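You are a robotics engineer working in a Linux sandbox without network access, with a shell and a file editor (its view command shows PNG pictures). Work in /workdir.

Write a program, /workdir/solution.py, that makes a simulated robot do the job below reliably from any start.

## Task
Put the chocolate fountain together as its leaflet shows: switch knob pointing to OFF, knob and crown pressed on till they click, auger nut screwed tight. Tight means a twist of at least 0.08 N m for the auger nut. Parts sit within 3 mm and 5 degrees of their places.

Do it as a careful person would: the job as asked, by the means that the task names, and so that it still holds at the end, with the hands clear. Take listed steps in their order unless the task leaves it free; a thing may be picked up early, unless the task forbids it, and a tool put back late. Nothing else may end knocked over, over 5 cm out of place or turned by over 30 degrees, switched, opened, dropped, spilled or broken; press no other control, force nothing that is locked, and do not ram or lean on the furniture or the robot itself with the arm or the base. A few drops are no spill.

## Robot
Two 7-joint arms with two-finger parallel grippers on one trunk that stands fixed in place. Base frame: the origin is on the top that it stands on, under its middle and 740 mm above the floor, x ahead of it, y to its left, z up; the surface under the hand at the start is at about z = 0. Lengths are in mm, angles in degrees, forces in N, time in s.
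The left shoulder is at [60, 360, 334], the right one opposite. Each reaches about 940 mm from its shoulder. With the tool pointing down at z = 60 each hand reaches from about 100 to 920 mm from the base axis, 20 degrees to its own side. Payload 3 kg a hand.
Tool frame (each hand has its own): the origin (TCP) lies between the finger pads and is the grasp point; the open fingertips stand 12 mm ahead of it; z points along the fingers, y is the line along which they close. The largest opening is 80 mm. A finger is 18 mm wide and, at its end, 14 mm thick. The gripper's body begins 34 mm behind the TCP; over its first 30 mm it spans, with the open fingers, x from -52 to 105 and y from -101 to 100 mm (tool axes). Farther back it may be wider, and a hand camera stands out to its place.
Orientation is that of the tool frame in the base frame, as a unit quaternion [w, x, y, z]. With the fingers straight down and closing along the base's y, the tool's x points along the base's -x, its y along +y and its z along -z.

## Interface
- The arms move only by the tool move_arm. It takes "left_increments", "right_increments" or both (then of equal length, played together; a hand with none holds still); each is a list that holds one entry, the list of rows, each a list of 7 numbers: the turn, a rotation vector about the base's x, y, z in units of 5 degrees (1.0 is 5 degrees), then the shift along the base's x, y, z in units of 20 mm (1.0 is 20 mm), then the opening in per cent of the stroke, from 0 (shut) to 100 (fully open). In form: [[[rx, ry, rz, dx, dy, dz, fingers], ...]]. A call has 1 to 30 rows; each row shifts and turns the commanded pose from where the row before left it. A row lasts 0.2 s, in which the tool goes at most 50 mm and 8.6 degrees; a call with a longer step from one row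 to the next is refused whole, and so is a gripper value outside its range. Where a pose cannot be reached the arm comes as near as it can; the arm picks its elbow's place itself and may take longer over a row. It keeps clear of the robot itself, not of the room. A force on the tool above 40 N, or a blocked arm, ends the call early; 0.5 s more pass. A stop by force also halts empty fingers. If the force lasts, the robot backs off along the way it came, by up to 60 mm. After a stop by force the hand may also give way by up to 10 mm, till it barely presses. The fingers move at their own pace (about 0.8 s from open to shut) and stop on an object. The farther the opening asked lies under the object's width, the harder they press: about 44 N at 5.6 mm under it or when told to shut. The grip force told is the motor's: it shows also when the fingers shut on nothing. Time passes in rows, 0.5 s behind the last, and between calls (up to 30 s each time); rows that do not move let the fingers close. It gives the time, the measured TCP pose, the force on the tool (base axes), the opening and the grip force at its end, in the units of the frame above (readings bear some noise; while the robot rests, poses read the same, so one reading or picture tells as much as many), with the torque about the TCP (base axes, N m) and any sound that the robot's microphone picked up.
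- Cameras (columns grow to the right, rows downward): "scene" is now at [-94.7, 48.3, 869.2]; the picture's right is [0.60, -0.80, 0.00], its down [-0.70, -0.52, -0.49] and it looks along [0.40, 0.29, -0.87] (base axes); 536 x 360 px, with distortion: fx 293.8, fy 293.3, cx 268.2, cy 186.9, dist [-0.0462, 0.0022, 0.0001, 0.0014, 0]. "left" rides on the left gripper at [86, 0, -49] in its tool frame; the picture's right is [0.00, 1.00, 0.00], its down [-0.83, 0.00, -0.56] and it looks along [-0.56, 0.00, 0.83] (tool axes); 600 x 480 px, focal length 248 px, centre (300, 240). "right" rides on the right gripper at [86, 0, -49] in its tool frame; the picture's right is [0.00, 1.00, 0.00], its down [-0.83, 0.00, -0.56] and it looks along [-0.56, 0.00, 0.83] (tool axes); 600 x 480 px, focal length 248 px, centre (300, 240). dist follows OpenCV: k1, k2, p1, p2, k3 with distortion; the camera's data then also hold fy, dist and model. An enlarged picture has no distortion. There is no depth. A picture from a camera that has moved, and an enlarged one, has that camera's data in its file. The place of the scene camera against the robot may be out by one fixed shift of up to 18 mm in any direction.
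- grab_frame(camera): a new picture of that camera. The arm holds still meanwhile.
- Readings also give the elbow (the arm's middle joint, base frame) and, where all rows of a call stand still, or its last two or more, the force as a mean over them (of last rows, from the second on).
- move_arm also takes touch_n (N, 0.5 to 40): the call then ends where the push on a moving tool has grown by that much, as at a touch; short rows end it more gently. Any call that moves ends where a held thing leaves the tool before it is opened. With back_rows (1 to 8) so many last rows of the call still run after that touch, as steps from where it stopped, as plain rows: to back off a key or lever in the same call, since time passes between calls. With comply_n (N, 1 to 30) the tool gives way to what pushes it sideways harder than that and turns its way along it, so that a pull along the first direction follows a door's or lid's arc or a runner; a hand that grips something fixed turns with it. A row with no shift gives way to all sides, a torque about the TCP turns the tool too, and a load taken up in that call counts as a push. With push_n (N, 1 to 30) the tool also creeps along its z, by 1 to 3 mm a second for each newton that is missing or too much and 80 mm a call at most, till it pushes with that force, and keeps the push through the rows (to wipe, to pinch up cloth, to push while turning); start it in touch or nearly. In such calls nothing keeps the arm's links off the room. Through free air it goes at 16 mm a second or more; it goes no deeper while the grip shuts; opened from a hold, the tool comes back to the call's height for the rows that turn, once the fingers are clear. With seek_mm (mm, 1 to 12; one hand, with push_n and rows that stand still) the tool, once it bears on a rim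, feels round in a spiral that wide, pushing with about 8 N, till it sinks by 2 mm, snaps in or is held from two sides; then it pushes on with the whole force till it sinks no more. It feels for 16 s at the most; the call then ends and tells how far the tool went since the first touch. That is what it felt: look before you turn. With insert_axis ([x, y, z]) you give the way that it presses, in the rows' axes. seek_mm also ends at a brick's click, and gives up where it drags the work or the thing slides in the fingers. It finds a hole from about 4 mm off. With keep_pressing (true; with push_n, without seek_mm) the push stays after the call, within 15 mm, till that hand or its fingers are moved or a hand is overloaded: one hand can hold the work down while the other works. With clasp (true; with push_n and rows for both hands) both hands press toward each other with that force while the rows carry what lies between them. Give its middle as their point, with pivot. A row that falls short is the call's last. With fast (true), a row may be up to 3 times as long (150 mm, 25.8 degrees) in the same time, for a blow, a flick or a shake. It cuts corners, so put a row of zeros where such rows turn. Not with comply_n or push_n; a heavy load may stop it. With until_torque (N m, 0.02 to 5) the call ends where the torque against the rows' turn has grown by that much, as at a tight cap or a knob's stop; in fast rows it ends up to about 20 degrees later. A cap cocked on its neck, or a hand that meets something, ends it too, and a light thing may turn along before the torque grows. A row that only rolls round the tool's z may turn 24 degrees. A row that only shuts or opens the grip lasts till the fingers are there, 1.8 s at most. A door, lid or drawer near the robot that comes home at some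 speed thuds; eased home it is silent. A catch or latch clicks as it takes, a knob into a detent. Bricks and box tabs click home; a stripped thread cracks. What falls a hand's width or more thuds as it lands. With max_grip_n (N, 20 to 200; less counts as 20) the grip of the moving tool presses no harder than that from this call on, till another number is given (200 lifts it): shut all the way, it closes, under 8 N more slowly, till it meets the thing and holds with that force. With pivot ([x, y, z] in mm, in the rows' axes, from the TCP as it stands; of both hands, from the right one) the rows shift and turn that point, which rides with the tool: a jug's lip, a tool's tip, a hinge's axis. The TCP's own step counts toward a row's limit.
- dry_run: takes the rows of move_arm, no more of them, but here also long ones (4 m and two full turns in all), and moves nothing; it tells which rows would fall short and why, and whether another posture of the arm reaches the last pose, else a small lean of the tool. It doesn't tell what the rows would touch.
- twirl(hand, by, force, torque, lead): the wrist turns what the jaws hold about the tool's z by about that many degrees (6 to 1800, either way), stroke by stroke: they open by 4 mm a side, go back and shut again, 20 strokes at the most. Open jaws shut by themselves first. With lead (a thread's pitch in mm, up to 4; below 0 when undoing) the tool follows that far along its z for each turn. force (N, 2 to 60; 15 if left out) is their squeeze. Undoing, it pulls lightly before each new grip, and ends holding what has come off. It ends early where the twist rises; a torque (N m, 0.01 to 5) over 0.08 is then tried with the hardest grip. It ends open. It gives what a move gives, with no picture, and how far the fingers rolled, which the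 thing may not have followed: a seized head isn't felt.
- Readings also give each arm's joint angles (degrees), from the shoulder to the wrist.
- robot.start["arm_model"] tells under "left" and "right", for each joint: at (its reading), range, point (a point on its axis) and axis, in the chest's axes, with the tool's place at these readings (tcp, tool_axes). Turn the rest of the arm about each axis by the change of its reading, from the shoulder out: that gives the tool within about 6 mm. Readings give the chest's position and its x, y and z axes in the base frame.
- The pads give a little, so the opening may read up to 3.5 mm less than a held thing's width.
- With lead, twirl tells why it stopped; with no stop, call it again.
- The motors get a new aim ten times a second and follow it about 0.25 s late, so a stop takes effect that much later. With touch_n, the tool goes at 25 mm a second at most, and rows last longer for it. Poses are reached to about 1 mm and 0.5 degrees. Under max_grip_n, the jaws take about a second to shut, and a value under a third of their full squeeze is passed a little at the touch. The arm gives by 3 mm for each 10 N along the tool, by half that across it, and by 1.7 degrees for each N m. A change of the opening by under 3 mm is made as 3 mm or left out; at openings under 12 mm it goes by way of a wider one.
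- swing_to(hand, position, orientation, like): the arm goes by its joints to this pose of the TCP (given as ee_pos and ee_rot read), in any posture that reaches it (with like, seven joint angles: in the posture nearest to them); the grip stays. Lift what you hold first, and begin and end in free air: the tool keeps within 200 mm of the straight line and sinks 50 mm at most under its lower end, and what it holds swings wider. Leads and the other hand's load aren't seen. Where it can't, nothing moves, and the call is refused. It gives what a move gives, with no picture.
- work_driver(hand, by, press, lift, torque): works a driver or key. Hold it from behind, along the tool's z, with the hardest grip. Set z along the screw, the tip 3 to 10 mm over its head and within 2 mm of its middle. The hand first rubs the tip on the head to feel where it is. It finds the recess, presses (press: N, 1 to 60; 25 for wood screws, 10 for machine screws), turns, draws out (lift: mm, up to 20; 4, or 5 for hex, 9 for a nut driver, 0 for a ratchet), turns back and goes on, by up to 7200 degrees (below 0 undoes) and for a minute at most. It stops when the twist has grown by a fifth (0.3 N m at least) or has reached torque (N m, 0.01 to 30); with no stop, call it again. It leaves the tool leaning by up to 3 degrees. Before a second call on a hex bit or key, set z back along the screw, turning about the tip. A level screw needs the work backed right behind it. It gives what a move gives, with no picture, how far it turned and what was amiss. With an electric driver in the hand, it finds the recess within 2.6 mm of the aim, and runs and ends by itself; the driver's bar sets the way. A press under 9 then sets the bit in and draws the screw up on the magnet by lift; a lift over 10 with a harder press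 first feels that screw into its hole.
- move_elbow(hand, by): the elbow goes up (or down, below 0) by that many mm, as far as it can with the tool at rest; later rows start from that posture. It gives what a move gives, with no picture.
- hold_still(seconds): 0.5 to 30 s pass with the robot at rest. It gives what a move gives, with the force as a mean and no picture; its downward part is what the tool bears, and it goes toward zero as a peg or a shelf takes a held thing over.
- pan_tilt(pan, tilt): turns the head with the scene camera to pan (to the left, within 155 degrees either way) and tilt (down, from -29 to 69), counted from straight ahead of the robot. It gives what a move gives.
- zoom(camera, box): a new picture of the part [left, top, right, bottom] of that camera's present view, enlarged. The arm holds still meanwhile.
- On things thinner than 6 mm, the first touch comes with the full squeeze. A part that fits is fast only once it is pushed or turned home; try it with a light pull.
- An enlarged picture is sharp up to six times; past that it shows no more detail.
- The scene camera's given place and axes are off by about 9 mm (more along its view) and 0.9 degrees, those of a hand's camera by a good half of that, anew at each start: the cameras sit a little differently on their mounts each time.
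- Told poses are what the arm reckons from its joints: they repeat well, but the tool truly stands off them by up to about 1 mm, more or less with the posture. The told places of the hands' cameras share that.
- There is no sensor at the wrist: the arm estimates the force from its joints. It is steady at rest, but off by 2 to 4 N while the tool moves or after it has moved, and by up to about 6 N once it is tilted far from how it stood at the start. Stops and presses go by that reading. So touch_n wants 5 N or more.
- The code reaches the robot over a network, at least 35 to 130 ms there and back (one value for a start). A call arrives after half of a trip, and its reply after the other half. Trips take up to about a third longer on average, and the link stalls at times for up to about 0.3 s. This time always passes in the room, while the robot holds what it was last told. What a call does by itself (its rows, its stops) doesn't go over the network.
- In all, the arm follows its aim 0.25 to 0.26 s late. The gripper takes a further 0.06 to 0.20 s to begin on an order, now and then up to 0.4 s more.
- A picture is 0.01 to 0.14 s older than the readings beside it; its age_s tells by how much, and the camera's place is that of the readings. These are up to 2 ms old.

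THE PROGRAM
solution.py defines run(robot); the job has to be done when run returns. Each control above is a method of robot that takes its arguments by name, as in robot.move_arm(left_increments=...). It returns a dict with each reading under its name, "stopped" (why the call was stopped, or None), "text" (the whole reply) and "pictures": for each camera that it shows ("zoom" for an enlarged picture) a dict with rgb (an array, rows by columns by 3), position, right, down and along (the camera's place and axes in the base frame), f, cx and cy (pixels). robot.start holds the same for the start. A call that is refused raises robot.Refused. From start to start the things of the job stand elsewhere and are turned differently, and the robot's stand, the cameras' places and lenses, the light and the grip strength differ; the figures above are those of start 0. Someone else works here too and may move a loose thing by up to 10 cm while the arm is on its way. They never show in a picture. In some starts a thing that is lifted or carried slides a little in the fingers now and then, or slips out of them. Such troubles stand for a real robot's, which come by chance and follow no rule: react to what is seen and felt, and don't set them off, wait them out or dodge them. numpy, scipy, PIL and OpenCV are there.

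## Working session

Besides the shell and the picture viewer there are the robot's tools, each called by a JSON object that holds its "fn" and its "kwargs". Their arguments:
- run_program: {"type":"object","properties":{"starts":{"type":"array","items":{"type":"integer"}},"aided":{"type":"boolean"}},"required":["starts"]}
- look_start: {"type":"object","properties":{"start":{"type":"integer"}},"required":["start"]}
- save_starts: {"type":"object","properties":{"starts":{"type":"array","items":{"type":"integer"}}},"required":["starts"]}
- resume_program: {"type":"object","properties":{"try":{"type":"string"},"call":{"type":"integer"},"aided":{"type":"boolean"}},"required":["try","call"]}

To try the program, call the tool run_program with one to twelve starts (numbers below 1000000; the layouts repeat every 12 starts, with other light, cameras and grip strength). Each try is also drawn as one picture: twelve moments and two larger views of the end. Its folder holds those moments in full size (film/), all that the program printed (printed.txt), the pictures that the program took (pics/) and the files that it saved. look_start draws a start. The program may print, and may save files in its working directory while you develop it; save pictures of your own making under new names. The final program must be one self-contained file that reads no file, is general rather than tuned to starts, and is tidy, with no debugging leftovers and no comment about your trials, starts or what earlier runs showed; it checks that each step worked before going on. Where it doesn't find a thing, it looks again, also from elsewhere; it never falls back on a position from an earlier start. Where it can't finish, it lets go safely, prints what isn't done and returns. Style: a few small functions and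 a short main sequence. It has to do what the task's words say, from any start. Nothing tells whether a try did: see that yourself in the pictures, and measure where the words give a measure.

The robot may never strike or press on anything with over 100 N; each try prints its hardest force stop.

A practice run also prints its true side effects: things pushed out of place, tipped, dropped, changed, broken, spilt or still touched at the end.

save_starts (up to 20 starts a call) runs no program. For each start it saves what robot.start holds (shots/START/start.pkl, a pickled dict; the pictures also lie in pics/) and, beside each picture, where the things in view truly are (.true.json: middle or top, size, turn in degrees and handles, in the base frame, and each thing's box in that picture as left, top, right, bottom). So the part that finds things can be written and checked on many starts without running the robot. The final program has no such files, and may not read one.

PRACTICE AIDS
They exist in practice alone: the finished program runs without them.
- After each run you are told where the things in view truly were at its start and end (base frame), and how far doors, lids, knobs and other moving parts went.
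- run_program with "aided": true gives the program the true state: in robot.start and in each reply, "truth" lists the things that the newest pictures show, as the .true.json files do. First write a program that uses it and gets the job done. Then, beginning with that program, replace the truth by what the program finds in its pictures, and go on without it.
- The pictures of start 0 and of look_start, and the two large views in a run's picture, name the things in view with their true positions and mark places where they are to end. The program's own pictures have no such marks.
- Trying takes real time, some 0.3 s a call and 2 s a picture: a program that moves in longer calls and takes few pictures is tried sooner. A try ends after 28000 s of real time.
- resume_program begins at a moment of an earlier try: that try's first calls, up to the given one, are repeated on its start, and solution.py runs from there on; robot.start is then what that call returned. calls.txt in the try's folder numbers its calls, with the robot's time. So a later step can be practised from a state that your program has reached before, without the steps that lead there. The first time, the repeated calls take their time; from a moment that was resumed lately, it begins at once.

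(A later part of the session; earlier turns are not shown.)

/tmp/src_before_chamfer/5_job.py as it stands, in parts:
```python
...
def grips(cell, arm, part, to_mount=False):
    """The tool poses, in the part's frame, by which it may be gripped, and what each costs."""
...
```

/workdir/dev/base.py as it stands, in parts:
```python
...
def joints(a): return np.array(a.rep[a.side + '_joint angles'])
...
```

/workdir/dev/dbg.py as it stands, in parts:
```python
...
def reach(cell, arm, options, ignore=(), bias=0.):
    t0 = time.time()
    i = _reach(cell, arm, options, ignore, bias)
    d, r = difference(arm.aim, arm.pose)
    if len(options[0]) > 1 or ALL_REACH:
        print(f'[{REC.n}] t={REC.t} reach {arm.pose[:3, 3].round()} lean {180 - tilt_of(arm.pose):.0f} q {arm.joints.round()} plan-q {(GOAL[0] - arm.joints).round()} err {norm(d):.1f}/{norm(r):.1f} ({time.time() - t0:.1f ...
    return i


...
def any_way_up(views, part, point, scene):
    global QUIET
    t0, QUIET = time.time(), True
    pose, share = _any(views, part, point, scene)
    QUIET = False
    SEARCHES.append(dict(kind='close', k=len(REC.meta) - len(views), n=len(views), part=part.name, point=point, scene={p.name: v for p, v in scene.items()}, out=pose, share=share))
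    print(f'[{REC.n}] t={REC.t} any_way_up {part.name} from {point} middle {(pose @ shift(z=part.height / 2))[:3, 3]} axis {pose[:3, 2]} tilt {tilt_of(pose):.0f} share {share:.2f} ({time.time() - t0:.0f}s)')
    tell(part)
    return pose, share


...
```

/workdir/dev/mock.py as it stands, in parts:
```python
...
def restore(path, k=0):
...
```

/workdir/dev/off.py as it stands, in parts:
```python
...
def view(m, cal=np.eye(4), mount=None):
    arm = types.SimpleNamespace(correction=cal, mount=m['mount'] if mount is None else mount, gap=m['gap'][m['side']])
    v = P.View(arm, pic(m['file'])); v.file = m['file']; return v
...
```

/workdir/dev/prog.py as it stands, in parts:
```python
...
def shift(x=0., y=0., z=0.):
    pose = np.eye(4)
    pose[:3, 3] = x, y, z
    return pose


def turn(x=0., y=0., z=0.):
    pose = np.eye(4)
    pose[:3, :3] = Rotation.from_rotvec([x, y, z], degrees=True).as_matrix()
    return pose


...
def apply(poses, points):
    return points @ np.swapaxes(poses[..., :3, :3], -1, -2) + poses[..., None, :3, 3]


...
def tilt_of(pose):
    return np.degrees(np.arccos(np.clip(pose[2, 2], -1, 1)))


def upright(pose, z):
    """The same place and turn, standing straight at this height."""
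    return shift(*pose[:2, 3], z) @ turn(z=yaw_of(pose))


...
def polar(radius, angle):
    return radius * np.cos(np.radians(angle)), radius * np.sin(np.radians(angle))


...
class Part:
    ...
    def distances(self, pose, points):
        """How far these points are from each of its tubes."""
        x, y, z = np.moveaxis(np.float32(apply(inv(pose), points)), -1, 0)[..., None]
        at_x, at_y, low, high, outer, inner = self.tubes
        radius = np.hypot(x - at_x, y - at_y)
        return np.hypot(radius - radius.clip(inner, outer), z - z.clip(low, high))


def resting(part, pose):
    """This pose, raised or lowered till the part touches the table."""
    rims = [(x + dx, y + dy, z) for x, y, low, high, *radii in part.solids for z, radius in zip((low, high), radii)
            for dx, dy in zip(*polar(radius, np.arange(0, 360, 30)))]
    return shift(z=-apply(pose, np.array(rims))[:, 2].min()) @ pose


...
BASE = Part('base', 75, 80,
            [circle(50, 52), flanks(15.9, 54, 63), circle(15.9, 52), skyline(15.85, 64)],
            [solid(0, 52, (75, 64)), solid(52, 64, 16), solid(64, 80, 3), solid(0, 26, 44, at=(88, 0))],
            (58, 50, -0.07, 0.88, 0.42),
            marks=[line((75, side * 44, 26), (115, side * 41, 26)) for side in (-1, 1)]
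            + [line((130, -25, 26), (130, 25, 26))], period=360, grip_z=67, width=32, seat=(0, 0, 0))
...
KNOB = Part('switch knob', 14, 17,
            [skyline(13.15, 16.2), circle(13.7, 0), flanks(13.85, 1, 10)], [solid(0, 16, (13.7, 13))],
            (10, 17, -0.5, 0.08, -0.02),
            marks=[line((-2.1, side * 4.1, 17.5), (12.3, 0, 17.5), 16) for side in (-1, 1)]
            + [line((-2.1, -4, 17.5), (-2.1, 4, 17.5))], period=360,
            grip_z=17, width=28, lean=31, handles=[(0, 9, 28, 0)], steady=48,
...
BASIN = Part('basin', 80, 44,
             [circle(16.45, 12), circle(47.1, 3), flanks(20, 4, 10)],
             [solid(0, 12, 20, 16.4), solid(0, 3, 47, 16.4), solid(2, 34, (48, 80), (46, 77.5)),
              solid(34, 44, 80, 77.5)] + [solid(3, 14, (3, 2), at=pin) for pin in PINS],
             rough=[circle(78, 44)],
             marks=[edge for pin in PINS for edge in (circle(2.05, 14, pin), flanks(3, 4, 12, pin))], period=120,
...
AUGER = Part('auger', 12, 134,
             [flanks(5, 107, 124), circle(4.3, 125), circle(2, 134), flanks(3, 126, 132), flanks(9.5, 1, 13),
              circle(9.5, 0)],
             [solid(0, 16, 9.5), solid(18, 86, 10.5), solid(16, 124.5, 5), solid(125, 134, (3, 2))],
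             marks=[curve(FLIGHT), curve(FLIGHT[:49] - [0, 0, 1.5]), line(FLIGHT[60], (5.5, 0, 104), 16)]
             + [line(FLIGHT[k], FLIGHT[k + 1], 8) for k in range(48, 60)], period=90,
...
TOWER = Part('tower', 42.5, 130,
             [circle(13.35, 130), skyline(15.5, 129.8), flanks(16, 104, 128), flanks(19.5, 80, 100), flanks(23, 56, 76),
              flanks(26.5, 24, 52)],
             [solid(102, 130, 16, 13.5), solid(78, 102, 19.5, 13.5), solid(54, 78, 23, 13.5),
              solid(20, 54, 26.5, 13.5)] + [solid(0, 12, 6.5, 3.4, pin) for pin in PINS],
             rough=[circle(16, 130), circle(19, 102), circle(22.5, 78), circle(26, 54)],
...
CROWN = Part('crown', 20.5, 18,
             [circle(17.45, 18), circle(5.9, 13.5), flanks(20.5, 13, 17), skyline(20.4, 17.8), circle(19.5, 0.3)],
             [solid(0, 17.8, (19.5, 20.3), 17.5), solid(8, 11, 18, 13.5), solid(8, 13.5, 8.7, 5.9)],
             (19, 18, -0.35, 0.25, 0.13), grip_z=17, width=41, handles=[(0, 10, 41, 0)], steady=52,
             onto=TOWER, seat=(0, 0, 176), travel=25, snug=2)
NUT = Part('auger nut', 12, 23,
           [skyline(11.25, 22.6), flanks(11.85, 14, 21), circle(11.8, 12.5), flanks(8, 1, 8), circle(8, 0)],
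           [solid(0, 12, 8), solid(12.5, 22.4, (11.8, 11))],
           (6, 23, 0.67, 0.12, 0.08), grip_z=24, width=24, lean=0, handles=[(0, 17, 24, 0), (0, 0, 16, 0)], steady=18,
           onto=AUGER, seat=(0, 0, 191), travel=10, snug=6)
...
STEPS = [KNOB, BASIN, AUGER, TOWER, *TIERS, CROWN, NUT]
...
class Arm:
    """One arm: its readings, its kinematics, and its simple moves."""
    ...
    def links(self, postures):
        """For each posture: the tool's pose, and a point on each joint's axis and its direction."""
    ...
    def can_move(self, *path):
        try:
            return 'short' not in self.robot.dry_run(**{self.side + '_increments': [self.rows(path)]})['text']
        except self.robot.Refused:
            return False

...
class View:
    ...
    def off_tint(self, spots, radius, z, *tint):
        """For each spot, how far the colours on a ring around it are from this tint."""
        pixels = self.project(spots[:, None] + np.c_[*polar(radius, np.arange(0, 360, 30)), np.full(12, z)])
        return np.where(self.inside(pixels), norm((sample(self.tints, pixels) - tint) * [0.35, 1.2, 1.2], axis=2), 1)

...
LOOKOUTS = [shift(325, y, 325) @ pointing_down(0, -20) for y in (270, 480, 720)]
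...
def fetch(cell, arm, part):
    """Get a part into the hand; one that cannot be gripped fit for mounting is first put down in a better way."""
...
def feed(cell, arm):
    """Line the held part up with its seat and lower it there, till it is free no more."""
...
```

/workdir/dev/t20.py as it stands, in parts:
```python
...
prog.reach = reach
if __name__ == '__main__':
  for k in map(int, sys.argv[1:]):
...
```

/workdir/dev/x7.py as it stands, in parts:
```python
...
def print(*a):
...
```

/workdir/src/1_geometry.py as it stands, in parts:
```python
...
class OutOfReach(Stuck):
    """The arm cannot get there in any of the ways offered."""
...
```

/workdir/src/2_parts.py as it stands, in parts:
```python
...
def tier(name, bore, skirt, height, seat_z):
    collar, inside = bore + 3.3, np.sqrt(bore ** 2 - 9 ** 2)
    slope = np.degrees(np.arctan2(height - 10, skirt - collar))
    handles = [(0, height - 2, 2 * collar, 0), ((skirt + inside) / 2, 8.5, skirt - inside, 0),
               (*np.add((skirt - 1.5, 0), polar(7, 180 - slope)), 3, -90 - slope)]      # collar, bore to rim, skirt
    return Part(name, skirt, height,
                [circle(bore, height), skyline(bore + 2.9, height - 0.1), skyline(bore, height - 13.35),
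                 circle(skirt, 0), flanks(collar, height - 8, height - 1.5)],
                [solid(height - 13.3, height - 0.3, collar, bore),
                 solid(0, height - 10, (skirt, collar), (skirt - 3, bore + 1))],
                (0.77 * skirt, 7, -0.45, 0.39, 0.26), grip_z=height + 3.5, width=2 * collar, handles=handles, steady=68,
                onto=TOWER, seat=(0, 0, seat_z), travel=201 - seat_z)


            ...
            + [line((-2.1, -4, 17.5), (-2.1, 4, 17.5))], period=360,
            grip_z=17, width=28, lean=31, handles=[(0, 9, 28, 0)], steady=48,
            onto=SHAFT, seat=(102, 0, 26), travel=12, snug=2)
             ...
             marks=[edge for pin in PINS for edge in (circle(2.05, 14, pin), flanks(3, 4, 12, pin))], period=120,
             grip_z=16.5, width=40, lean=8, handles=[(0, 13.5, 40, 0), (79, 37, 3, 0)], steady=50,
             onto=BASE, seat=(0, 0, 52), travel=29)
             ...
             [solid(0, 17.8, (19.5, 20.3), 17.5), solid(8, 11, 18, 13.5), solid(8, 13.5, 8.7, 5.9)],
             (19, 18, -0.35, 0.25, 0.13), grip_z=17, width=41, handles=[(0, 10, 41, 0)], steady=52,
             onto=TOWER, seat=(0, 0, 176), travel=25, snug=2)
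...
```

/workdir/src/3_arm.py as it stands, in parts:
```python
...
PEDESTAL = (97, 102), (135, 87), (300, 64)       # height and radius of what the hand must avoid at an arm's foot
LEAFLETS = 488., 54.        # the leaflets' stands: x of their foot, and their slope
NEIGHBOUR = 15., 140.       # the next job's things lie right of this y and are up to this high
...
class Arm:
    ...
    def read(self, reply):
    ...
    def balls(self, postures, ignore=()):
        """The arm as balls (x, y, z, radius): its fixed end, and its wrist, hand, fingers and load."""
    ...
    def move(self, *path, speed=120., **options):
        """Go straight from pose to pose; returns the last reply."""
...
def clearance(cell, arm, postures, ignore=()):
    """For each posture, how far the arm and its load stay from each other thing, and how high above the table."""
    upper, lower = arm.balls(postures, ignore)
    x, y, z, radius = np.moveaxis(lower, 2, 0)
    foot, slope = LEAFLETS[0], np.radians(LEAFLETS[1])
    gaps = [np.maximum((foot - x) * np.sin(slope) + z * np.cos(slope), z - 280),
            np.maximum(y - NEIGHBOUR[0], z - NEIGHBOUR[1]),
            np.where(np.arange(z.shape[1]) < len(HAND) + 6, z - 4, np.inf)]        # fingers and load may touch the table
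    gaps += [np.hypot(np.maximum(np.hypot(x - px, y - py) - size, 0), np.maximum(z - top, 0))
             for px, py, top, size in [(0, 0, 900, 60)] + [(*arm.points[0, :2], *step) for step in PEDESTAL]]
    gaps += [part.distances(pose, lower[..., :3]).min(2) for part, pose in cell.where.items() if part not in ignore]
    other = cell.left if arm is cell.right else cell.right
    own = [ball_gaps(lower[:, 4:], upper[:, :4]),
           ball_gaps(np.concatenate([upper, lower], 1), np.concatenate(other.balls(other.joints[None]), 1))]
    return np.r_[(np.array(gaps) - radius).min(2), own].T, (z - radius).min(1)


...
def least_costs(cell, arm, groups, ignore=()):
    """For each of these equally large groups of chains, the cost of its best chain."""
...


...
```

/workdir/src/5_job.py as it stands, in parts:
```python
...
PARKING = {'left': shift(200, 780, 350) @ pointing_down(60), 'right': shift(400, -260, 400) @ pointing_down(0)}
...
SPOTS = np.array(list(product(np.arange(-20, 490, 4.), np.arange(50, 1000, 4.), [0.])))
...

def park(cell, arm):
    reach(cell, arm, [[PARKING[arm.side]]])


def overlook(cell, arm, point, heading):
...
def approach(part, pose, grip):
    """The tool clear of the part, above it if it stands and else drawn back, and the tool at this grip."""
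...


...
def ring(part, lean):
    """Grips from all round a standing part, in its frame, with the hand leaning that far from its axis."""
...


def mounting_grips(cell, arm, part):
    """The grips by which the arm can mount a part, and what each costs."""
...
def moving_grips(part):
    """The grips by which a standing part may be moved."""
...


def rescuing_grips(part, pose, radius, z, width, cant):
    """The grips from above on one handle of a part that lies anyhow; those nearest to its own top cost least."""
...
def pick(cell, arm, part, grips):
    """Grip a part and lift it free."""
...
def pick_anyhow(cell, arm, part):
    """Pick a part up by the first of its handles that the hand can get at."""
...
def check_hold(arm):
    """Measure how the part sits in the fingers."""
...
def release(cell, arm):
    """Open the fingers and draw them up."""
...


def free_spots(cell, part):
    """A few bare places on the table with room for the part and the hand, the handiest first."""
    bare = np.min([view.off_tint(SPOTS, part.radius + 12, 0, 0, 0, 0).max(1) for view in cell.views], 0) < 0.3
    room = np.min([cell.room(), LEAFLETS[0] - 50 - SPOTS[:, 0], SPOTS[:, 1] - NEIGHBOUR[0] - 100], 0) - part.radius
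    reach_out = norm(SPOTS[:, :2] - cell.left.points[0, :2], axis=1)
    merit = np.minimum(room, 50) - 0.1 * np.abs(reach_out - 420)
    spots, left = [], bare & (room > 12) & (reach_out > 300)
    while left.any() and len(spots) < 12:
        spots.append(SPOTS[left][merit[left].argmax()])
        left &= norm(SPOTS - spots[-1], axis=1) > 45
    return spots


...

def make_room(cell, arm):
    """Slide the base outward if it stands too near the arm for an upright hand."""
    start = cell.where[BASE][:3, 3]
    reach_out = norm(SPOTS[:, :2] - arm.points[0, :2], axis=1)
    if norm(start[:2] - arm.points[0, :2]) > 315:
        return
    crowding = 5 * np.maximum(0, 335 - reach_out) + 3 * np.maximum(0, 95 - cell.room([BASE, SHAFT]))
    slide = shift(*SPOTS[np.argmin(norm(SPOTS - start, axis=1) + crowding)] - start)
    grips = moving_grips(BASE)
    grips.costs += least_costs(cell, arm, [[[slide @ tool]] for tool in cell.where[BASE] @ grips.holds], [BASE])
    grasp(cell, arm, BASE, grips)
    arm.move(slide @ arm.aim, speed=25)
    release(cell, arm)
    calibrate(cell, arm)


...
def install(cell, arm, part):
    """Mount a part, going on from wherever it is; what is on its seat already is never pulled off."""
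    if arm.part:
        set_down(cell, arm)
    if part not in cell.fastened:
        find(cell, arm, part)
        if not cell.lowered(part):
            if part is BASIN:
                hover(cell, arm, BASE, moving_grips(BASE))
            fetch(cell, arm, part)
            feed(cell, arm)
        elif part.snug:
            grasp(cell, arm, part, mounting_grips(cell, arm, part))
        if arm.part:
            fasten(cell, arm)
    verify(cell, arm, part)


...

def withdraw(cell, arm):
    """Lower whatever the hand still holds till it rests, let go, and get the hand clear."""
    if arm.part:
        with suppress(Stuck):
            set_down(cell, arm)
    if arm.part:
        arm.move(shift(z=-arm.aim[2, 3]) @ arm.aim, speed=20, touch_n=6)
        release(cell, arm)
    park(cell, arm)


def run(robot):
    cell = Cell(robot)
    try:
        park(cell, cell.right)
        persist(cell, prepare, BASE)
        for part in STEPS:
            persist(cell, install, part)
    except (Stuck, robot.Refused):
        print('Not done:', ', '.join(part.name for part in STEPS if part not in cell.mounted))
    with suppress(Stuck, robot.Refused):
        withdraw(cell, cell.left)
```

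```bash
cd /workdir/dev && export OMP_NUM_THREADS=1 OPENBLAS_NUM_THREADS=1 && cat > t31.py <<'E'
# planner-only recovery scenarios: python3 t31.py SEED0 N [part-substring] [class]
from mock import *
from prog import *
import prog, os
LOG = []
prog.examine = lambda *a, **k: None
prog.check_hold = lambda *a: None
def fingers(s, o, **k):
    s.gap = s.opening - 13 if o == 0 else o; s.opening = o
Arm.fingers = fingers
_reach, _route = prog.reach, prog.route
def route(cell, arm, goal):
    way = _route(cell, arm, goal)
    if way is None: LOG.append('noroute')
    elif not arm.can_move(*arm.links(way)[0]): LOG.append('short')
    return way
def reach(cell, arm, options, *a, **k):
    i = _reach(cell, arm, options, *a, **k); LOG.append(f'{180 - tilt_of(arm.pose):.0f}'); return i
prog.reach, prog.route = reach, route
LYING = {TOWER: 98, AUGER: 90, NUT: 70, KNOB: 90, CROWN: 90}
def settle(part, pose):
    t = tilt_of(pose)
    if t < 80 and t <= part.steady + 1: return upright(pose, 0)
    return pose
def find(cell, arm, part):
    LOG.append(f'[down t{tilt_of(cell.where[part]):.0f}]'); cell.where[part] = settle(part, cell.where[part]); arm.opening = 80; _reach(cell, arm, [[LOOKOUTS[2]]])
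prog.find = find
_grasp = prog.grasp
def grasp(cell, arm, part, grips):
    _grasp(cell, arm, part, grips); LOG.append(f'(w{grips.width:.0f} rel{tilt_of(turn(x=180) @ arm.held):.0f})')
prog.grasp = grasp
def cloud(part, pose):
    return apply(pose, np.array([(x + dx, y + dy, z) for x, y, low, high, *radii in part.solids for z, radius in zip((low, high), radii) for dx, dy in zip(*polar(radius, np.arange(0, 360, 20)))]))
def scenario(seed, only='', cls=None):
    rng = np.random.default_rng(seed)
    parts = [p for p in STEPS if only in p.name]; part = parts[rng.integers(len(parts))]
    k = [48, 49, 50, 51, 53, 54, 55, 56, 57, 58, 59][rng.integers(11)]
    r, c = restore(f'/workdir/runs/040_start{k}/ck_{part.name.replace(" ", "_")}_held.pkl', k % 12); r.verbose = False; r.state['stopped'] = None; arm = c.left
    a, b = arm.pose[:2, 3].copy(), c.where[BASE][:2, 3]; arm.part = None; arm.opening = 80
    kinds = ['up'] + ['lying'] * 2 * (part in (TOWER, AUGER, NUT)) + ['over'] * (part not in (TOWER, AUGER, BASIN))
    kind = cls or kinds[rng.integers(len(kinds))]
    while True:
        xy = a + min(1, rng.uniform(0, 1.5)) * (b - a) + rng.normal(0, 75, 2)
        pose = resting(part, shift(*xy) @ turn(z=rng.uniform(0, 360)) @ turn(y={'up': 0, 'lying': LYING.get(part), 'over': 180}[kind]) @ turn(z=rng.uniform(0, 360)) @ shift(z=-part.height / 2))
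        pts = cloud(part, pose)
        if (pts[:, 0] - pts[:, 2] * 0.73 < 492).all() and norm(pts[:, :2] - [60, 360], axis=1).min() > 100 and pts[:, 1].min() > 110 and min(o.distances(p, pts).min() for o, p in c.where.items()) > 1 \
           and all(norm(xy - p[:2, 3]) > o.radius for o, p in c.where.items()): break
    _reach(c, arm, [[LOOKOUTS[2]]]); c.where[part] = pose; LOG.clear()
    return c, arm, part, f'{seed} s{k} {part.name} {kind} {xy.round()} ax{np.degrees(np.arctan2(pose[1, 2], pose[0, 2])) * (kind == "lying"):.0f}'
if __name__ == '__main__':
  for seed in range(int(sys.argv[1]), int(sys.argv[1]) + int(sys.argv[2])):
    c, arm, part, tag = scenario(seed, *sys.argv[3:]); t0 = time.time()
    try: fetch(c, arm, part); feed(c, arm); res = 'OK'
    except Stuck as e: res = 'FAIL ' + str(e)
    print(res, tag, ' '.join(LOG), f'{time.time() - t0:.0f}s', flush=True)
E
(timeout 550 python3 t31.py 0 14 > /tmp/a.txt 2>&1 &) ; timeout 550 python3 t31.py 100 14 > /tmp/b.txt 2>&1; sleep 20; cat /tmp/a.txt /tmp/b.txt | cut -c1-200
```

```text
FAIL there is no place to put the crown down 0 s56 crown over [397. 133.] ax-0 30 (w41 rel150) 3s
FAIL there is no place to put the large tier down 1 s54 large tier over [328. 345.] ax-0 45 (w38 rel135) 2s
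OK 2 s50 crown up [465. 144.] ax0 0 (w41 rel0) 0 1s
OK 3 s48 crown up [346. 322.] ax0 19 (w41 rel19) 19 2s
FAIL there is no place to put the small tier down 4 s59 small tier over [432. 358.] ax0 27 (w24 rel153) 2s
OK 5 s57 small tier up [372. 336.] ax0 19 (w40 rel19) 19 1s
FAIL there is no place to put the large tier down 6 s54 large tier over [394. 312.] ax-0 27 (w38 rel153) 2s
FAIL the hand cannot get at the auger nut 7 s55 auger nut lying [223. 394.] ax78  0s
OK 8 s51 small tier up [319. 155.] ax0 8 (w40 rel8) 8 2s
OK 9 s58 tower lying [416. 596.] ax-30 37 (w46 rel90) 0 [down t90] 53 (w32 rel37) 37 0 0 (w32 rel0) 0 7s
OK 10 s59 small tier up [392. 316.] ax0 0 (w40 rel0) 0 1s
OK 11 s49 basin up [379. 724.] ax0 8 8 (w40 rel8) 8 1s
FAIL there is no place to put the medium tier down 12 s50 medium tier over [236. 810.] ax0 36 (w31 rel144) 2s
FAIL there is no place to put the auger nut down 13 s58 auger nut over [387. 578.] ax-0 53 (w16 rel127) 3s
OK 100 s58 small tier up [382. 246.] ax0 0 (w40 rel0) 0 2s
OK 101 s59 auger lying [167. 504.] ax-65 30 (w19 rel120) 30 [down t90] 30 (w10 rel60) 60 0 0 (w10 rel0) 0 8s
OK 102 s49 tower lying [431. 672.] ax-154 19 (w32 rel105) 15 [down t90] 52 (w32 rel38) 38 0 8 (w32 rel8) 8 8s
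OK 103 s51 large tier up [378. 326.] ax0 19 (w54 rel19) 19 2s
OK 104 s58 small tier up [332. 287.] ax0 19 (w40 rel19) 19 1s
OK 105 s56 auger lying [157. 499.] ax-95 23 (w19 rel113) 23 [down t90] 30 (w10 rel60) 60 8 8 (w10 rel8) 8 9s
OK 106 s59 large tier up [239. 624.] ax0 8 (w54 rel8) 8 2s
FAIL there is no place to put the switch knob down 107 s56 switch knob over [-70. 670.] ax-0 30 (w28 rel150) 4s
FAIL there is no place to put the switch knob down 108 s58 switch knob over [ 66. 752.] ax0 30 (w28 rel150) 3s
OK 109 s54 large tier up [411. 331.] ax0 0 (w54 rel0) 0 1s
FAIL there is no place to put the medium tier down 110 s59 medium tier over [219. 678.] ax-0 36 (w31 rel144) 2s
FAIL there is no place to put the large tier down 111 s49 large tier over [427. 296.] ax-0 27 (w38 rel153) 2s
OK 112 s49 basin up [192. 559.] ax0 23 23 (w40 rel23) 23 8 8 (w40 rel8) 8 4s
OK 113 s48 auger lying [ 73. 696.] ax-0 15 (w10 rel75) 75 0 0 (w10 rel0) 0 4s
```

```bash
cd /workdir && export OMP_NUM_THREADS=1 OPENBLAS_NUM_THREADS=1 && python3 - <<'E'
def sub(path, old, new):
    s = open(path).read(); assert s.count(old) == 1, (path, old, s.count(old)); open(path, 'w').write(s.replace(old, new))
def cut(path, a, b, new):
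    s = open(path).read(); i = s.index(a); j = s.index(b, i); open(path, 'w').write(s[:i] + new + s[j:])
J = 'src/5_job.py'; A = 'src/3_arm.py'; P = 'src/2_parts.py'
sub(P, 'handles=handles, steady=68', 'handles=handles, steady=30')
sub(P, 'steady=50', 'steady=20'); sub(P, 'steady=48', 'steady=35'); sub(P, 'steady=52', 'steady=35')
cut(J, 'def free_spots(', 'def make_room', '''def free_spots(cell, arm, part):
    """Some bare places on the table with room for the part and the hand, the handiest first."""
    bare = np.min([view.off_tint(SPOTS, part.radius + 8, 0, 0, 0, 0).max(1) for view in cell.views], 0) < 0.3
    room = np.min([cell.room(), LEAFLETS[0] - 15 - SPOTS[:, 0], SPOTS[:, 1] - NEIGHBOUR[0] - 100], 0) - part.radius
    own, builder = (norm(SPOTS[:, :2] - each.points[0, :2], axis=1) for each in (arm, cell.left))
    merit = np.minimum(room, 50) - 0.1 * np.abs(builder - 420) - 0.3 * np.maximum(0, 320 - builder)
    spots, open_ = [], bare & (room > 10) & (builder > 150 + part.radius) & (own < 820)
    while open_.any() and len(spots) < 12:
        spots.append(SPOTS[open_][merit[open_].argmax()])
        open_ &= norm(SPOTS - spots[-1], axis=1) > 45
    return spots


def set_down(cell, arm, tilts):
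    """Put the held part on a free spot where it can be gripped well, at the first of these tilts that will do."""
    part, grip, lying = arm.part, inv(arm.held), tilts[0] > 45
    places = [shift(*spot) @ turn(z=angle) for spot in free_spots(cell, arm, part) for angle in range(0, 360, 30)]
    axis = np.cross(grip[:3, 2], [0, 0, -1])
    tipped = [resting(part, turn(*tilt * axis / (norm(axis) + 1e-9))) for tilt in tilts]
    rest = tipped[0] if lying else np.eye(4)
    later = rescuing_grips(part, rest, *part.handles[0]) if lying else mounting_grips(cell, cell.left, part)
    tools = rest @ later.holds[np.argsort(later.costs)[:12]]
    costs = least_costs(cell, cell.left, [[[tool] for tool in place @ tools] for place in places], [part]).clip(0, 500)
    costs = np.repeat(costs.reshape(-1, 12).min(1), 12) if part.period < 360 and not lying else costs
    poses = [shift(z=3) @ place @ pose for pose in tipped for place in places]
    chains = [[shift(z=40) @ pose @ grip, *approach(part, pose, grip)[::-1]] for pose in poses]
    index = reach(cell, arm, chains, bias=np.add.outer(20 * np.array(tilts), costs + np.arange(len(places)) / 2).ravel())
    arm.move(shift(z=9) @ chains[index][1], speed=40)
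    arm.move(shift(z=-6) @ chains[index][1], speed=8, touch_n=6)
    release(cell, arm)
    cell.where[part] = places[index % len(places)] @ rest


def hand_over(cell, giver, taker):
    """Turn the held part's top toward the other hand and let that take it."""
    part, grips = giver.part, moving_grips(giver.part)
    stages = [shift(x, y, 330) @ turn(z=heading) @ turn(y=tilt)
              for x, y, heading, tilt in product((320, 420), (0, 100), (-120, -90, -60), (60, 75, 90, 105))]
    costs = least_costs(cell, taker, [[[tool] for tool in stage @ ring(part, 8)[::2]] for stage in stages])
    reach(cell, giver, [[stage @ turn(z=angle) @ inv(giver.held)] for stage in stages for angle in range(0, 360, 20)],
          bias=np.repeat(2 * costs, 18))
    check_hold(giver)
    cell.where[part] = giver.pose @ giver.held
    try:
        grasp(cell, taker, part, grips)
    finally:
        del cell.where[part]
    giver.part = None
    giver.fingers(giver.gap + 10)
    giver.move(giver.aim @ shift(z=-60), speed=40)
    park(cell, giver)


def stand(cell, arm):
    """Stand the held part on the table, as upright as the hand can get it, so that it rights itself."""
    tilts = tilt_of(turn(x=180) @ arm.held) - np.array([90, 75, 63, 58, 54, 48, 40, 25, 20])
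    set_down(cell, arm, [0, *tilts[(tilts > 0) & (tilts < arm.part.steady)]])


def empty_hands(cell):
    """Put down what is held: standing if that can be done, else on its side, else by way of the other hand."""
    left, right = cell.left, cell.right
    if left.part:
        with suppress(OutOfReach):
            stand(cell, left)
    if left.part in (AUGER, TOWER, NUT):
        with suppress(OutOfReach):
            set_down(cell, left, [90, 100])
    if left.part:
        hand_over(cell, left, right)
    if right.part:
        stand(cell, right)
    park(cell, right)


def fetch(cell, arm, part):
    """Get a part into the hand; one that cannot be gripped fit for mounting is first put down in a better way."""
    grips = mounting_grips(cell, arm, part)
    for _ in range(4):
        with suppress(OutOfReach):
            return pick(cell, arm, part, grips)
        pick_anyhow(cell, arm, part)
        empty_hands(cell)
        if tilt_of(cell.where[part]) > 1:
            find(cell, arm, part)
    raise OutOfReach(f'the hand cannot get a good grip on the {part.name}')


''')
sub(J, '''def park(cell, arm):
    reach(cell, arm, [[PARKING[arm.side]]])
''', '''def park(cell, arm):
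    if norm((arm.pose - PARKING[arm.side])[:3, 3]) > 5:
        reach(cell, arm, [[PARKING[arm.side]]])
''')
sub(J, '''    if arm.part:
        set_down(cell, arm)
    if part not in cell.fastened:''', '''    empty_hands(cell)
    if part not in cell.fastened:''')
sub(J, '''def withdraw(cell, arm):
    """Lower whatever the hand still holds till it rests, let go, and get the hand clear."""
    if arm.part:
        with suppress(Stuck):
            set_down(cell, arm)
    if arm.part:
        arm.move(shift(z=-arm.aim[2, 3]) @ arm.aim, speed=20, touch_n=6)
        release(cell, arm)
    park(cell, arm)
''', '''def withdraw(cell):
    """Put down whatever is still held, if need be right where it is, and get the hands clear."""
    with suppress(Stuck):
        empty_hands(cell)
    for arm in cell.left, cell.right:
        if arm.part:
            arm.move(shift(z=-arm.aim[2, 3]) @ arm.aim, speed=20, touch_n=6)
            release(cell, arm)
        park(cell, arm)
''')
sub(J, "withdraw(cell, cell.left)", "withdraw(cell)")
sub(A, "np.concatenate(other.balls(other.joints[None]), 1))]", "np.concatenate(other.balls(other.joints[None], ignore), 1))]")
sub(A, '''    gaps += [np.hypot(np.maximum(np.hypot(x - px, y - py) - size, 0), np.maximum(z - top, 0))
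             for px, py, top, size in [(0, 0, 900, 60)] + [(*arm.points[0, :2], *step) for step in PEDESTAL]]
''', '''    posts = [(0, 0, 900, 60)] + [(*each.points[0, :2], *step) for each in (cell.left, cell.right) for step in PEDESTAL]
    gaps += [np.hypot(np.maximum(np.hypot(x - px, y - py) - size, 0), np.maximum(z - top, 0))
             for px, py, top, size in posts]
''')
E
dev/build.sh dev/dbg.py dev/x7.py; cd dev; sed -i "s/LOG.append(f'{180 - tilt_of(arm.pose):.0f}'); return i/LOG.append(f'{arm.side[0] * (arm.side == \"right\")}{180 - tilt_of(arm.pose):.0f}'); return i/" t31.py
(timeout 550 python3 t31.py 0 8 tier over > /tmp/a.txt 2>&1 &) ; (timeout 200 python3 t31.py 100 4 nut over;  timeout 200 python3 t31.py 110 3 crown over; timeout 150 python3 t31.py 120 3 knob over) > /tmp/b.txt 2>&1; sleep 10; cat /tmp/a.txt /tmp/b.txt | cut -c1-200
```

```text
1520 solution.py
OK 0 s56 small tier over [376. 330.] ax-0 36 (w24 rel144) 121 r52 (w40 rel8) 0 r8 r0 8 (w40 rel8) 8 7s
OK 1 s54 medium tier over [354. 722.] ax-0 36 (w31 rel144) 127 r52 (w46 rel8) 0 r8 r0 0 (w46 rel0) 0 9s
OK 2 s50 small tier over [389. 292.] ax-0 36 (w24 rel144) 126 r52 (w40 rel8) 0 r8 r0 0 (w40 rel0) 0 8s
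OK 3 s48 small tier over [371. 269.] ax0 36 (w24 rel144) 131 r53 (w40 rel8) 0 r8 r0 0 (w40 rel0) 0 10s
OK 4 s59 small tier over [394. 360.] ax-0 36 (w24 rel144) 126 r53 (w40 rel8) 0 r8 r0 0 (w40 rel0) 0 9s
OK 5 s57 small tier over [264. 315.] ax0 36 (w24 rel144) 122 r52 (w40 rel8) 0 r8 r0 8 (w40 rel8) 8 9s
OK 6 s54 medium tier over [ 86. 609.] ax-0 36 (w31 rel144) 119 r52 (w46 rel8) 0 r8 r0 0 (w46 rel0) 0 8s
FAIL the left arm cannot reach the place 100 s57 auger nut over [262. 776.] ax-0 15 (w24 rel165) 4s
FAIL the left arm cannot reach the place 101 s51 auger nut over [417. 615.] ax0 15 (w24 rel165) 4s
FAIL the hand cannot get at the auger nut 102 s53 auger nut over [449. 413.] ax-0  1s
FAIL the hand cannot get a good grip on the auger nut 103 s55 auger nut over [315. 573.] ax-0 53 (w16 rel127) 27 [down t90] 30 (w24 rel60) 30 [down t90] 30 (w24 rel60) 30 [down t90] 30 (w24 rel60) 30 
FAIL the hand cannot get at the crown 110 s55 crown over [471. 428.] ax0  1s
OK 111 s54 crown over [410. 223.] ax-0 23 (w41 rel157) 126 r52 (w41 rel8) 0 r8 r0 0 (w41 rel0) 0 8s
FAIL the hand cannot get at the crown 112 s50 crown over [219. 405.] ax-0  1s
FAIL the left arm cannot reach the place 120 s51 switch knob over [257. 603.] ax0 15 (w28 rel165) 2s
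OK 121 s50 switch knob over [246. 558.] ax-0 23 (w28 rel157) 125 r52 (w28 rel8) 0 r8 r0 31 31 (w28 rel31) 31 6s
FAIL the left arm cannot reach the place 122 s58 switch knob over [181. 755.] ax-0 15 (w28 rel165) 3s
```

```bash
cd /workdir; wc -l src/*.py; cat src/0*.py src/1_*.py src/2_*.py 2>/dev/null
```

```text
   79 src/1_geometry.py
  172 src/2_parts.py
  249 src/3_arm.py
  214 src/4_vision.py
  577 src/5_job.py
 1291 total
"""Assemble the chocolate fountain in the order of its leaflet.

Every part is found with the hand cameras by fitting its outline to pictures, gripped from above,
measured again in the hand, fed onto its seat with a force limit, and checked there by eye.
The left arm builds; a part that it cannot grip upright is first set down where it can.
Lengths are in mm and angles in degrees; poses are 4 x 4 matrices in the base frame.
"""
from contextlib import suppress
from dataclasses import dataclass
from functools import cached_property
from itertools import product

import cv2
import numpy as np
from numpy.linalg import inv, norm
from scipy.optimize import least_squares
from scipy.sparse.csgraph import dijkstra
from scipy.spatial.transform import Rotation


class Stuck(Exception):
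    """A step did not work out."""


class OutOfReach(Stuck):
    """The arm cannot get there in any of the ways offered."""


# ---------------------------------------------------------------- poses

def shift(x=0., y=0., z=0.):
    pose = np.eye(4)
    pose[:3, 3] = x, y, z
    return pose


def turn(x=0., y=0., z=0.):
    pose = np.eye(4)
    pose[:3, :3] = Rotation.from_rotvec([x, y, z], degrees=True).as_matrix()
    return pose


def nudges(steps):
    """Poses for rows of (shift x, y, z, turn x, y, z)."""
    steps = np.asarray(steps, float)
    poses = np.zeros(steps.shape[:-1] + (4, 4)) + np.eye(4)
    poses[..., :3, :3] = Rotation.from_rotvec(steps[..., 3:], degrees=True).as_matrix()
    poses[..., :3, 3] = steps[..., :3]
    return poses


def apply(poses, points):
    return points @ np.swapaxes(poses[..., :3, :3], -1, -2) + poses[..., None, :3, 3]


def difference(start, end):
    """The shift and the rotation vector, in base axes, that lead from one pose to another."""
    spin = Rotation.from_matrix(end[..., :3, :3] @ np.swapaxes(start[..., :3, :3], -1, -2))
    return end[..., :3, 3] - start[..., :3, 3], spin.as_rotvec(degrees=True)


def yaw_of(pose):
    return np.degrees(np.arctan2(pose[1, 0], pose[0, 0]))


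def tilt_of(pose):
    return np.degrees(np.arccos(np.clip(pose[2, 2], -1, 1)))


def upright(pose, z):
    """The same place and turn, standing straight at this height."""
    return shift(*pose[:2, 3], z) @ turn(z=yaw_of(pose))


def pointing_down(heading=0., lean=0.):
    """The tool's turn with its camera facing `heading` and the fingers swung that way by `lean`."""
    return turn(z=heading) @ turn(y=-lean) @ turn(y=180)


# ---------------------------------------------------------------- the parts
# A part's frame has its origin in the middle of its underside, with z up.

def polar(radius, angle):
    return radius * np.cos(np.radians(angle)), radius * np.sin(np.radians(angle))


def curve(points):
    """An edge along these points. An edge is a function of the eye's place: points and tangents."""
    points = np.array(points, float)
    tangents = np.diff(points, axis=0)
    return lambda eye: ((points[1:] + points[:-1]) / 2, tangents / norm(tangents, axis=1, keepdims=True))


def line(start, end, count=8):
    return curve(np.linspace(start, end, count + 1))


def circle(radius, z, at=(0, 0)):
    count = int(12 + 1.5 * radius)
    x, y = polar(radius / np.cos(np.pi / count), np.linspace(0, 360, count + 1))
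    return curve(np.c_[x + at[0], y + at[1], np.full_like(x, z)])


def skyline(radius, z):
    """The far half of a circle: the outline of a rounded top."""
    def edge(eye):
        points, tangents = circle(radius, z)(eye)
        far = points[:, :2] @ eye[:2] < 0
        return points[far], tangents[far]
    return edge


def flanks(radius, low, high, at=(0, 0)):
    """The two outlines of an upright cylinder."""
    def edge(eye):
        away = eye[:2] - at
        half = np.arccos(min(1., radius / norm(away)))
        angles = np.degrees(np.arctan2(away[1], away[0]) + np.array([-half, half]))
        heights = np.linspace(low, high, int(3 + (high - low) / 2.5) if half > 0.9 else 0)
        points = np.array([[*np.add(at, polar(radius, a)), z] for a in angles for z in heights]).reshape(-1, 3)
        return points, np.tile([0., 0., 1.], (len(points), 1))
    return edge


def solid(low, high, outer, inner=0., at=(0, 0)):
    """An upright tube; a pair of radii (at the foot, at the top) makes it conical."""
    return [*at, low, high, *np.broadcast_to(outer, 2), *np.broadcast_to(inner, 2)]


@dataclass(eq=False)
class Part:
    name: str
    radius: float
    height: float
    edges: list             # what is fitted to pictures
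    solids: list            # what hides edges and is in the hand's way
    skin: tuple = ()        # radius and height of a ring on it, and its tint there against the table's
    rough: list = ()        # further edges that show from afar
    marks: list = ()        # edges that tell how it is turned
    period: float = 0       # it fits again after this turn; 0 if it fits at any turn
    grip_z: float = 0       # height of the TCP when it is gripped
    width: float = 0        # its width there
    lean: float = 19        # how far the hand may lean when it mounts it
    handles: list = ()      # where it can be gripped once it has fallen: radius, height, width, cant of the fingers
    steady: float = 0       # from this tilt it still rights itself
    onto: 'Part' = None     # what it is fed onto
    seat: tuple = ()        # its place in the base's frame
    travel: float = 0       # how far above its seat it is still free
    snug: float = 0         # how much of that way it has to be pressed or screwed

    @property
    def size(self):
        return max(self.radius, self.height / 2)

    @cached_property
    def tubes(self):
        """Its solids as straight tubes, a cone in steps: x, y, bottom, top, outer and inner radius."""
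        tubes = []
        for x, y, low, high, *radii in self.solids:
            levels = np.linspace([low, *radii[::2]], [high, *radii[1::2]], 2 + int(abs(radii[0] - radii[1]) / 8))
            tubes += [[x, y, a[0], b[0], max(a[1], b[1]), min(a[2], b[2])] for a, b in zip(levels, levels[1:])]
        return np.float32(tubes).T

    def distances(self, pose, points):
        """How far these points are from each of its tubes."""
        x, y, z = np.moveaxis(np.float32(apply(inv(pose), points)), -1, 0)[..., None]
        at_x, at_y, low, high, outer, inner = self.tubes
        radius = np.hypot(x - at_x, y - at_y)
        return np.hypot(radius - radius.clip(inner, outer), z - z.clip(low, high))


def resting(part, pose):
    """This pose, raised or lowered till the part touches the table."""
    rims = [(x + dx, y + dy, z) for x, y, low, high, *radii in part.solids for z, radius in zip((low, high), radii)
            for dx, dy in zip(*polar(radius, np.arange(0, 360, 30)))]
    return shift(z=-apply(pose, np.array(rims))[:, 2].min()) @ pose


def tier(name, bore, skirt, height, seat_z):
    collar, inside = bore + 3.3, np.sqrt(bore ** 2 - 9 ** 2)
    slope = np.degrees(np.arctan2(height - 10, skirt - collar))
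    handles = [(0, height - 2, 2 * collar, 0), ((skirt + inside) / 2, 8.5, skirt - inside, 0),
               (*np.add((skirt - 1.5, 0), polar(7, 180 - slope)), 3, -90 - slope)]      # collar, bore to rim, skirt
    return Part(name, skirt, height,
                [circle(bore, height), skyline(bore + 2.9, height - 0.1), skyline(bore, height - 13.35),
                 circle(skirt, 0), flanks(collar, height - 8, height - 1.5)],
                [solid(height - 13.3, height - 0.3, collar, bore),
                 solid(0, height - 10, (skirt, collar), (skirt - 3, bore + 1))],
                (0.77 * skirt, 7, -0.45, 0.39, 0.26), grip_z=height + 3.5, width=2 * collar, handles=handles, steady=30,
                onto=TOWER, seat=(0, 0, seat_z), travel=201 - seat_z)


PINS = [polar(36, angle) for angle in (60, 180, 300)]
FLIGHT = np.array([(*polar(12.1, 30 * k), 16.7 + 1.45 * k) for k in range(61)])     # the corners of the auger's screw

BASE = Part('base', 75, 80,
            [circle(50, 52), flanks(15.9, 54, 63), circle(15.9, 52), skyline(15.85, 64)],
            [solid(0, 52, (75, 64)), solid(52, 64, 16), solid(64, 80, 3), solid(0, 26, 44, at=(88, 0))],
            (58, 50, -0.07, 0.88, 0.42),
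            marks=[line((75, side * 44, 26), (115, side * 41, 26)) for side in (-1, 1)]
            + [line((130, -25, 26), (130, 25, 26))], period=360, grip_z=67, width=32, seat=(0, 0, 0))
SHAFT = Part('switch shaft', 3, 11, [circle(2.25, 11), flanks(3, 3, 9.5)], [solid(0, 11, (3, 2.2))], seat=(102, 0, 26))
KNOB = Part('switch knob', 14, 17,
            [skyline(13.15, 16.2), circle(13.7, 0), flanks(13.85, 1, 10)], [solid(0, 16, (13.7, 13))],
            (10, 17, -0.5, 0.08, -0.02),
            marks=[line((-2.1, side * 4.1, 17.5), (12.3, 0, 17.5), 16) for side in (-1, 1)]
            + [line((-2.1, -4, 17.5), (-2.1, 4, 17.5))], period=360,
            grip_z=17, width=28, lean=31, handles=[(0, 9, 28, 0)], steady=35,
            onto=SHAFT, seat=(102, 0, 26), travel=12, snug=2)
BASIN = Part('basin', 80, 44,
             [circle(16.45, 12), circle(47.1, 3), flanks(20, 4, 10)],
             [solid(0, 12, 20, 16.4), solid(0, 3, 47, 16.4), solid(2, 34, (48, 80), (46, 77.5)),
              solid(34, 44, 80, 77.5)] + [solid(3, 14, (3, 2), at=pin) for pin in PINS],
             rough=[circle(78, 44)],
             marks=[edge for pin in PINS for edge in (circle(2.05, 14, pin), flanks(3, 4, 12, pin))], period=120,
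             grip_z=16.5, width=40, lean=8, handles=[(0, 13.5, 40, 0), (79, 37, 3, 0)], steady=20,
             onto=BASE, seat=(0, 0, 52), travel=29)
STAND = Part('drying stand', 28, 24, [circle(27, 12), circle(28, 0)], [solid(0, 12, 28), solid(12, 24, 3)],
             (22, 12, 0.19, 0.29, 0.42))
AUGER = Part('auger', 12, 134,
             [flanks(5, 107, 124), circle(4.3, 125), circle(2, 134), flanks(3, 126, 132), flanks(9.5, 1, 13),
              circle(9.5, 0)],
             [solid(0, 16, 9.5), solid(18, 86, 10.5), solid(16, 124.5, 5), solid(125, 134, (3, 2))],
             marks=[curve(FLIGHT), curve(FLIGHT[:49] - [0, 0, 1.5]), line(FLIGHT[60], (5.5, 0, 104), 16)]
             + [line(FLIGHT[k], FLIGHT[k + 1], 8) for k in range(48, 60)], period=90,
             grip_z=121, width=10, handles=[(0, 116, 10, 0), (0, 55, 24, 0), (0, 8, 19, 0)], steady=3,
             onto=BASIN, seat=(0, 0, 66), travel=15)
TOWER = Part('tower', 42.5, 130,
             [circle(13.35, 130), skyline(15.5, 129.8), flanks(16, 104, 128), flanks(19.5, 80, 100), flanks(23, 56, 76),
              flanks(26.5, 24, 52)],
             [solid(102, 130, 16, 13.5), solid(78, 102, 19.5, 13.5), solid(54, 78, 23, 13.5),
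              solid(20, 54, 26.5, 13.5)] + [solid(0, 12, 6.5, 3.4, pin) for pin in PINS],
             rough=[circle(16, 130), circle(19, 102), circle(22.5, 78), circle(26, 54)],
             marks=[edge for pin in PINS for edge in (circle(3.35, 12, pin), circle(6.4, 11.7, pin))], period=120,
             grip_z=118, width=32, handles=[(0, 116, 32, 0), (0, 66, 46, 0), (0, 40, 53, 0)], steady=12,
             onto=BASIN, seat=(0, 0, 55), travel=146)
LARGE = tier('large tier', 23.45, 60, 26, 95)
MEDIUM = tier('medium tier', 19.95, 49, 25, 122)
SMALL = tier('small tier', 16.45, 38, 24, 147)
CROWN = Part('crown', 20.5, 18,
             [circle(17.45, 18), circle(5.9, 13.5), flanks(20.5, 13, 17), skyline(20.4, 17.8), circle(19.5, 0.3)],
             [solid(0, 17.8, (19.5, 20.3), 17.5), solid(8, 11, 18, 13.5), solid(8, 13.5, 8.7, 5.9)],
             (19, 18, -0.35, 0.25, 0.13), grip_z=17, width=41, handles=[(0, 10, 41, 0)], steady=35,
             onto=TOWER, seat=(0, 0, 176), travel=25, snug=2)
NUT = Part('auger nut', 12, 23,
           [skyline(11.25, 22.6), flanks(11.85, 14, 21), circle(11.8, 12.5), flanks(8, 1, 8), circle(8, 0)],
           [solid(0, 12, 8), solid(12.5, 22.4, (11.8, 11))],
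           (6, 23, 0.67, 0.12, 0.08), grip_z=24, width=24, lean=0, handles=[(0, 17, 24, 0), (0, 0, 16, 0)], steady=18,
           onto=AUGER, seat=(0, 0, 191), travel=10, snug=6)
TIERS = [LARGE, MEDIUM, SMALL]
STEPS = [KNOB, BASIN, AUGER, TOWER, *TIERS, CROWN, NUT]
```

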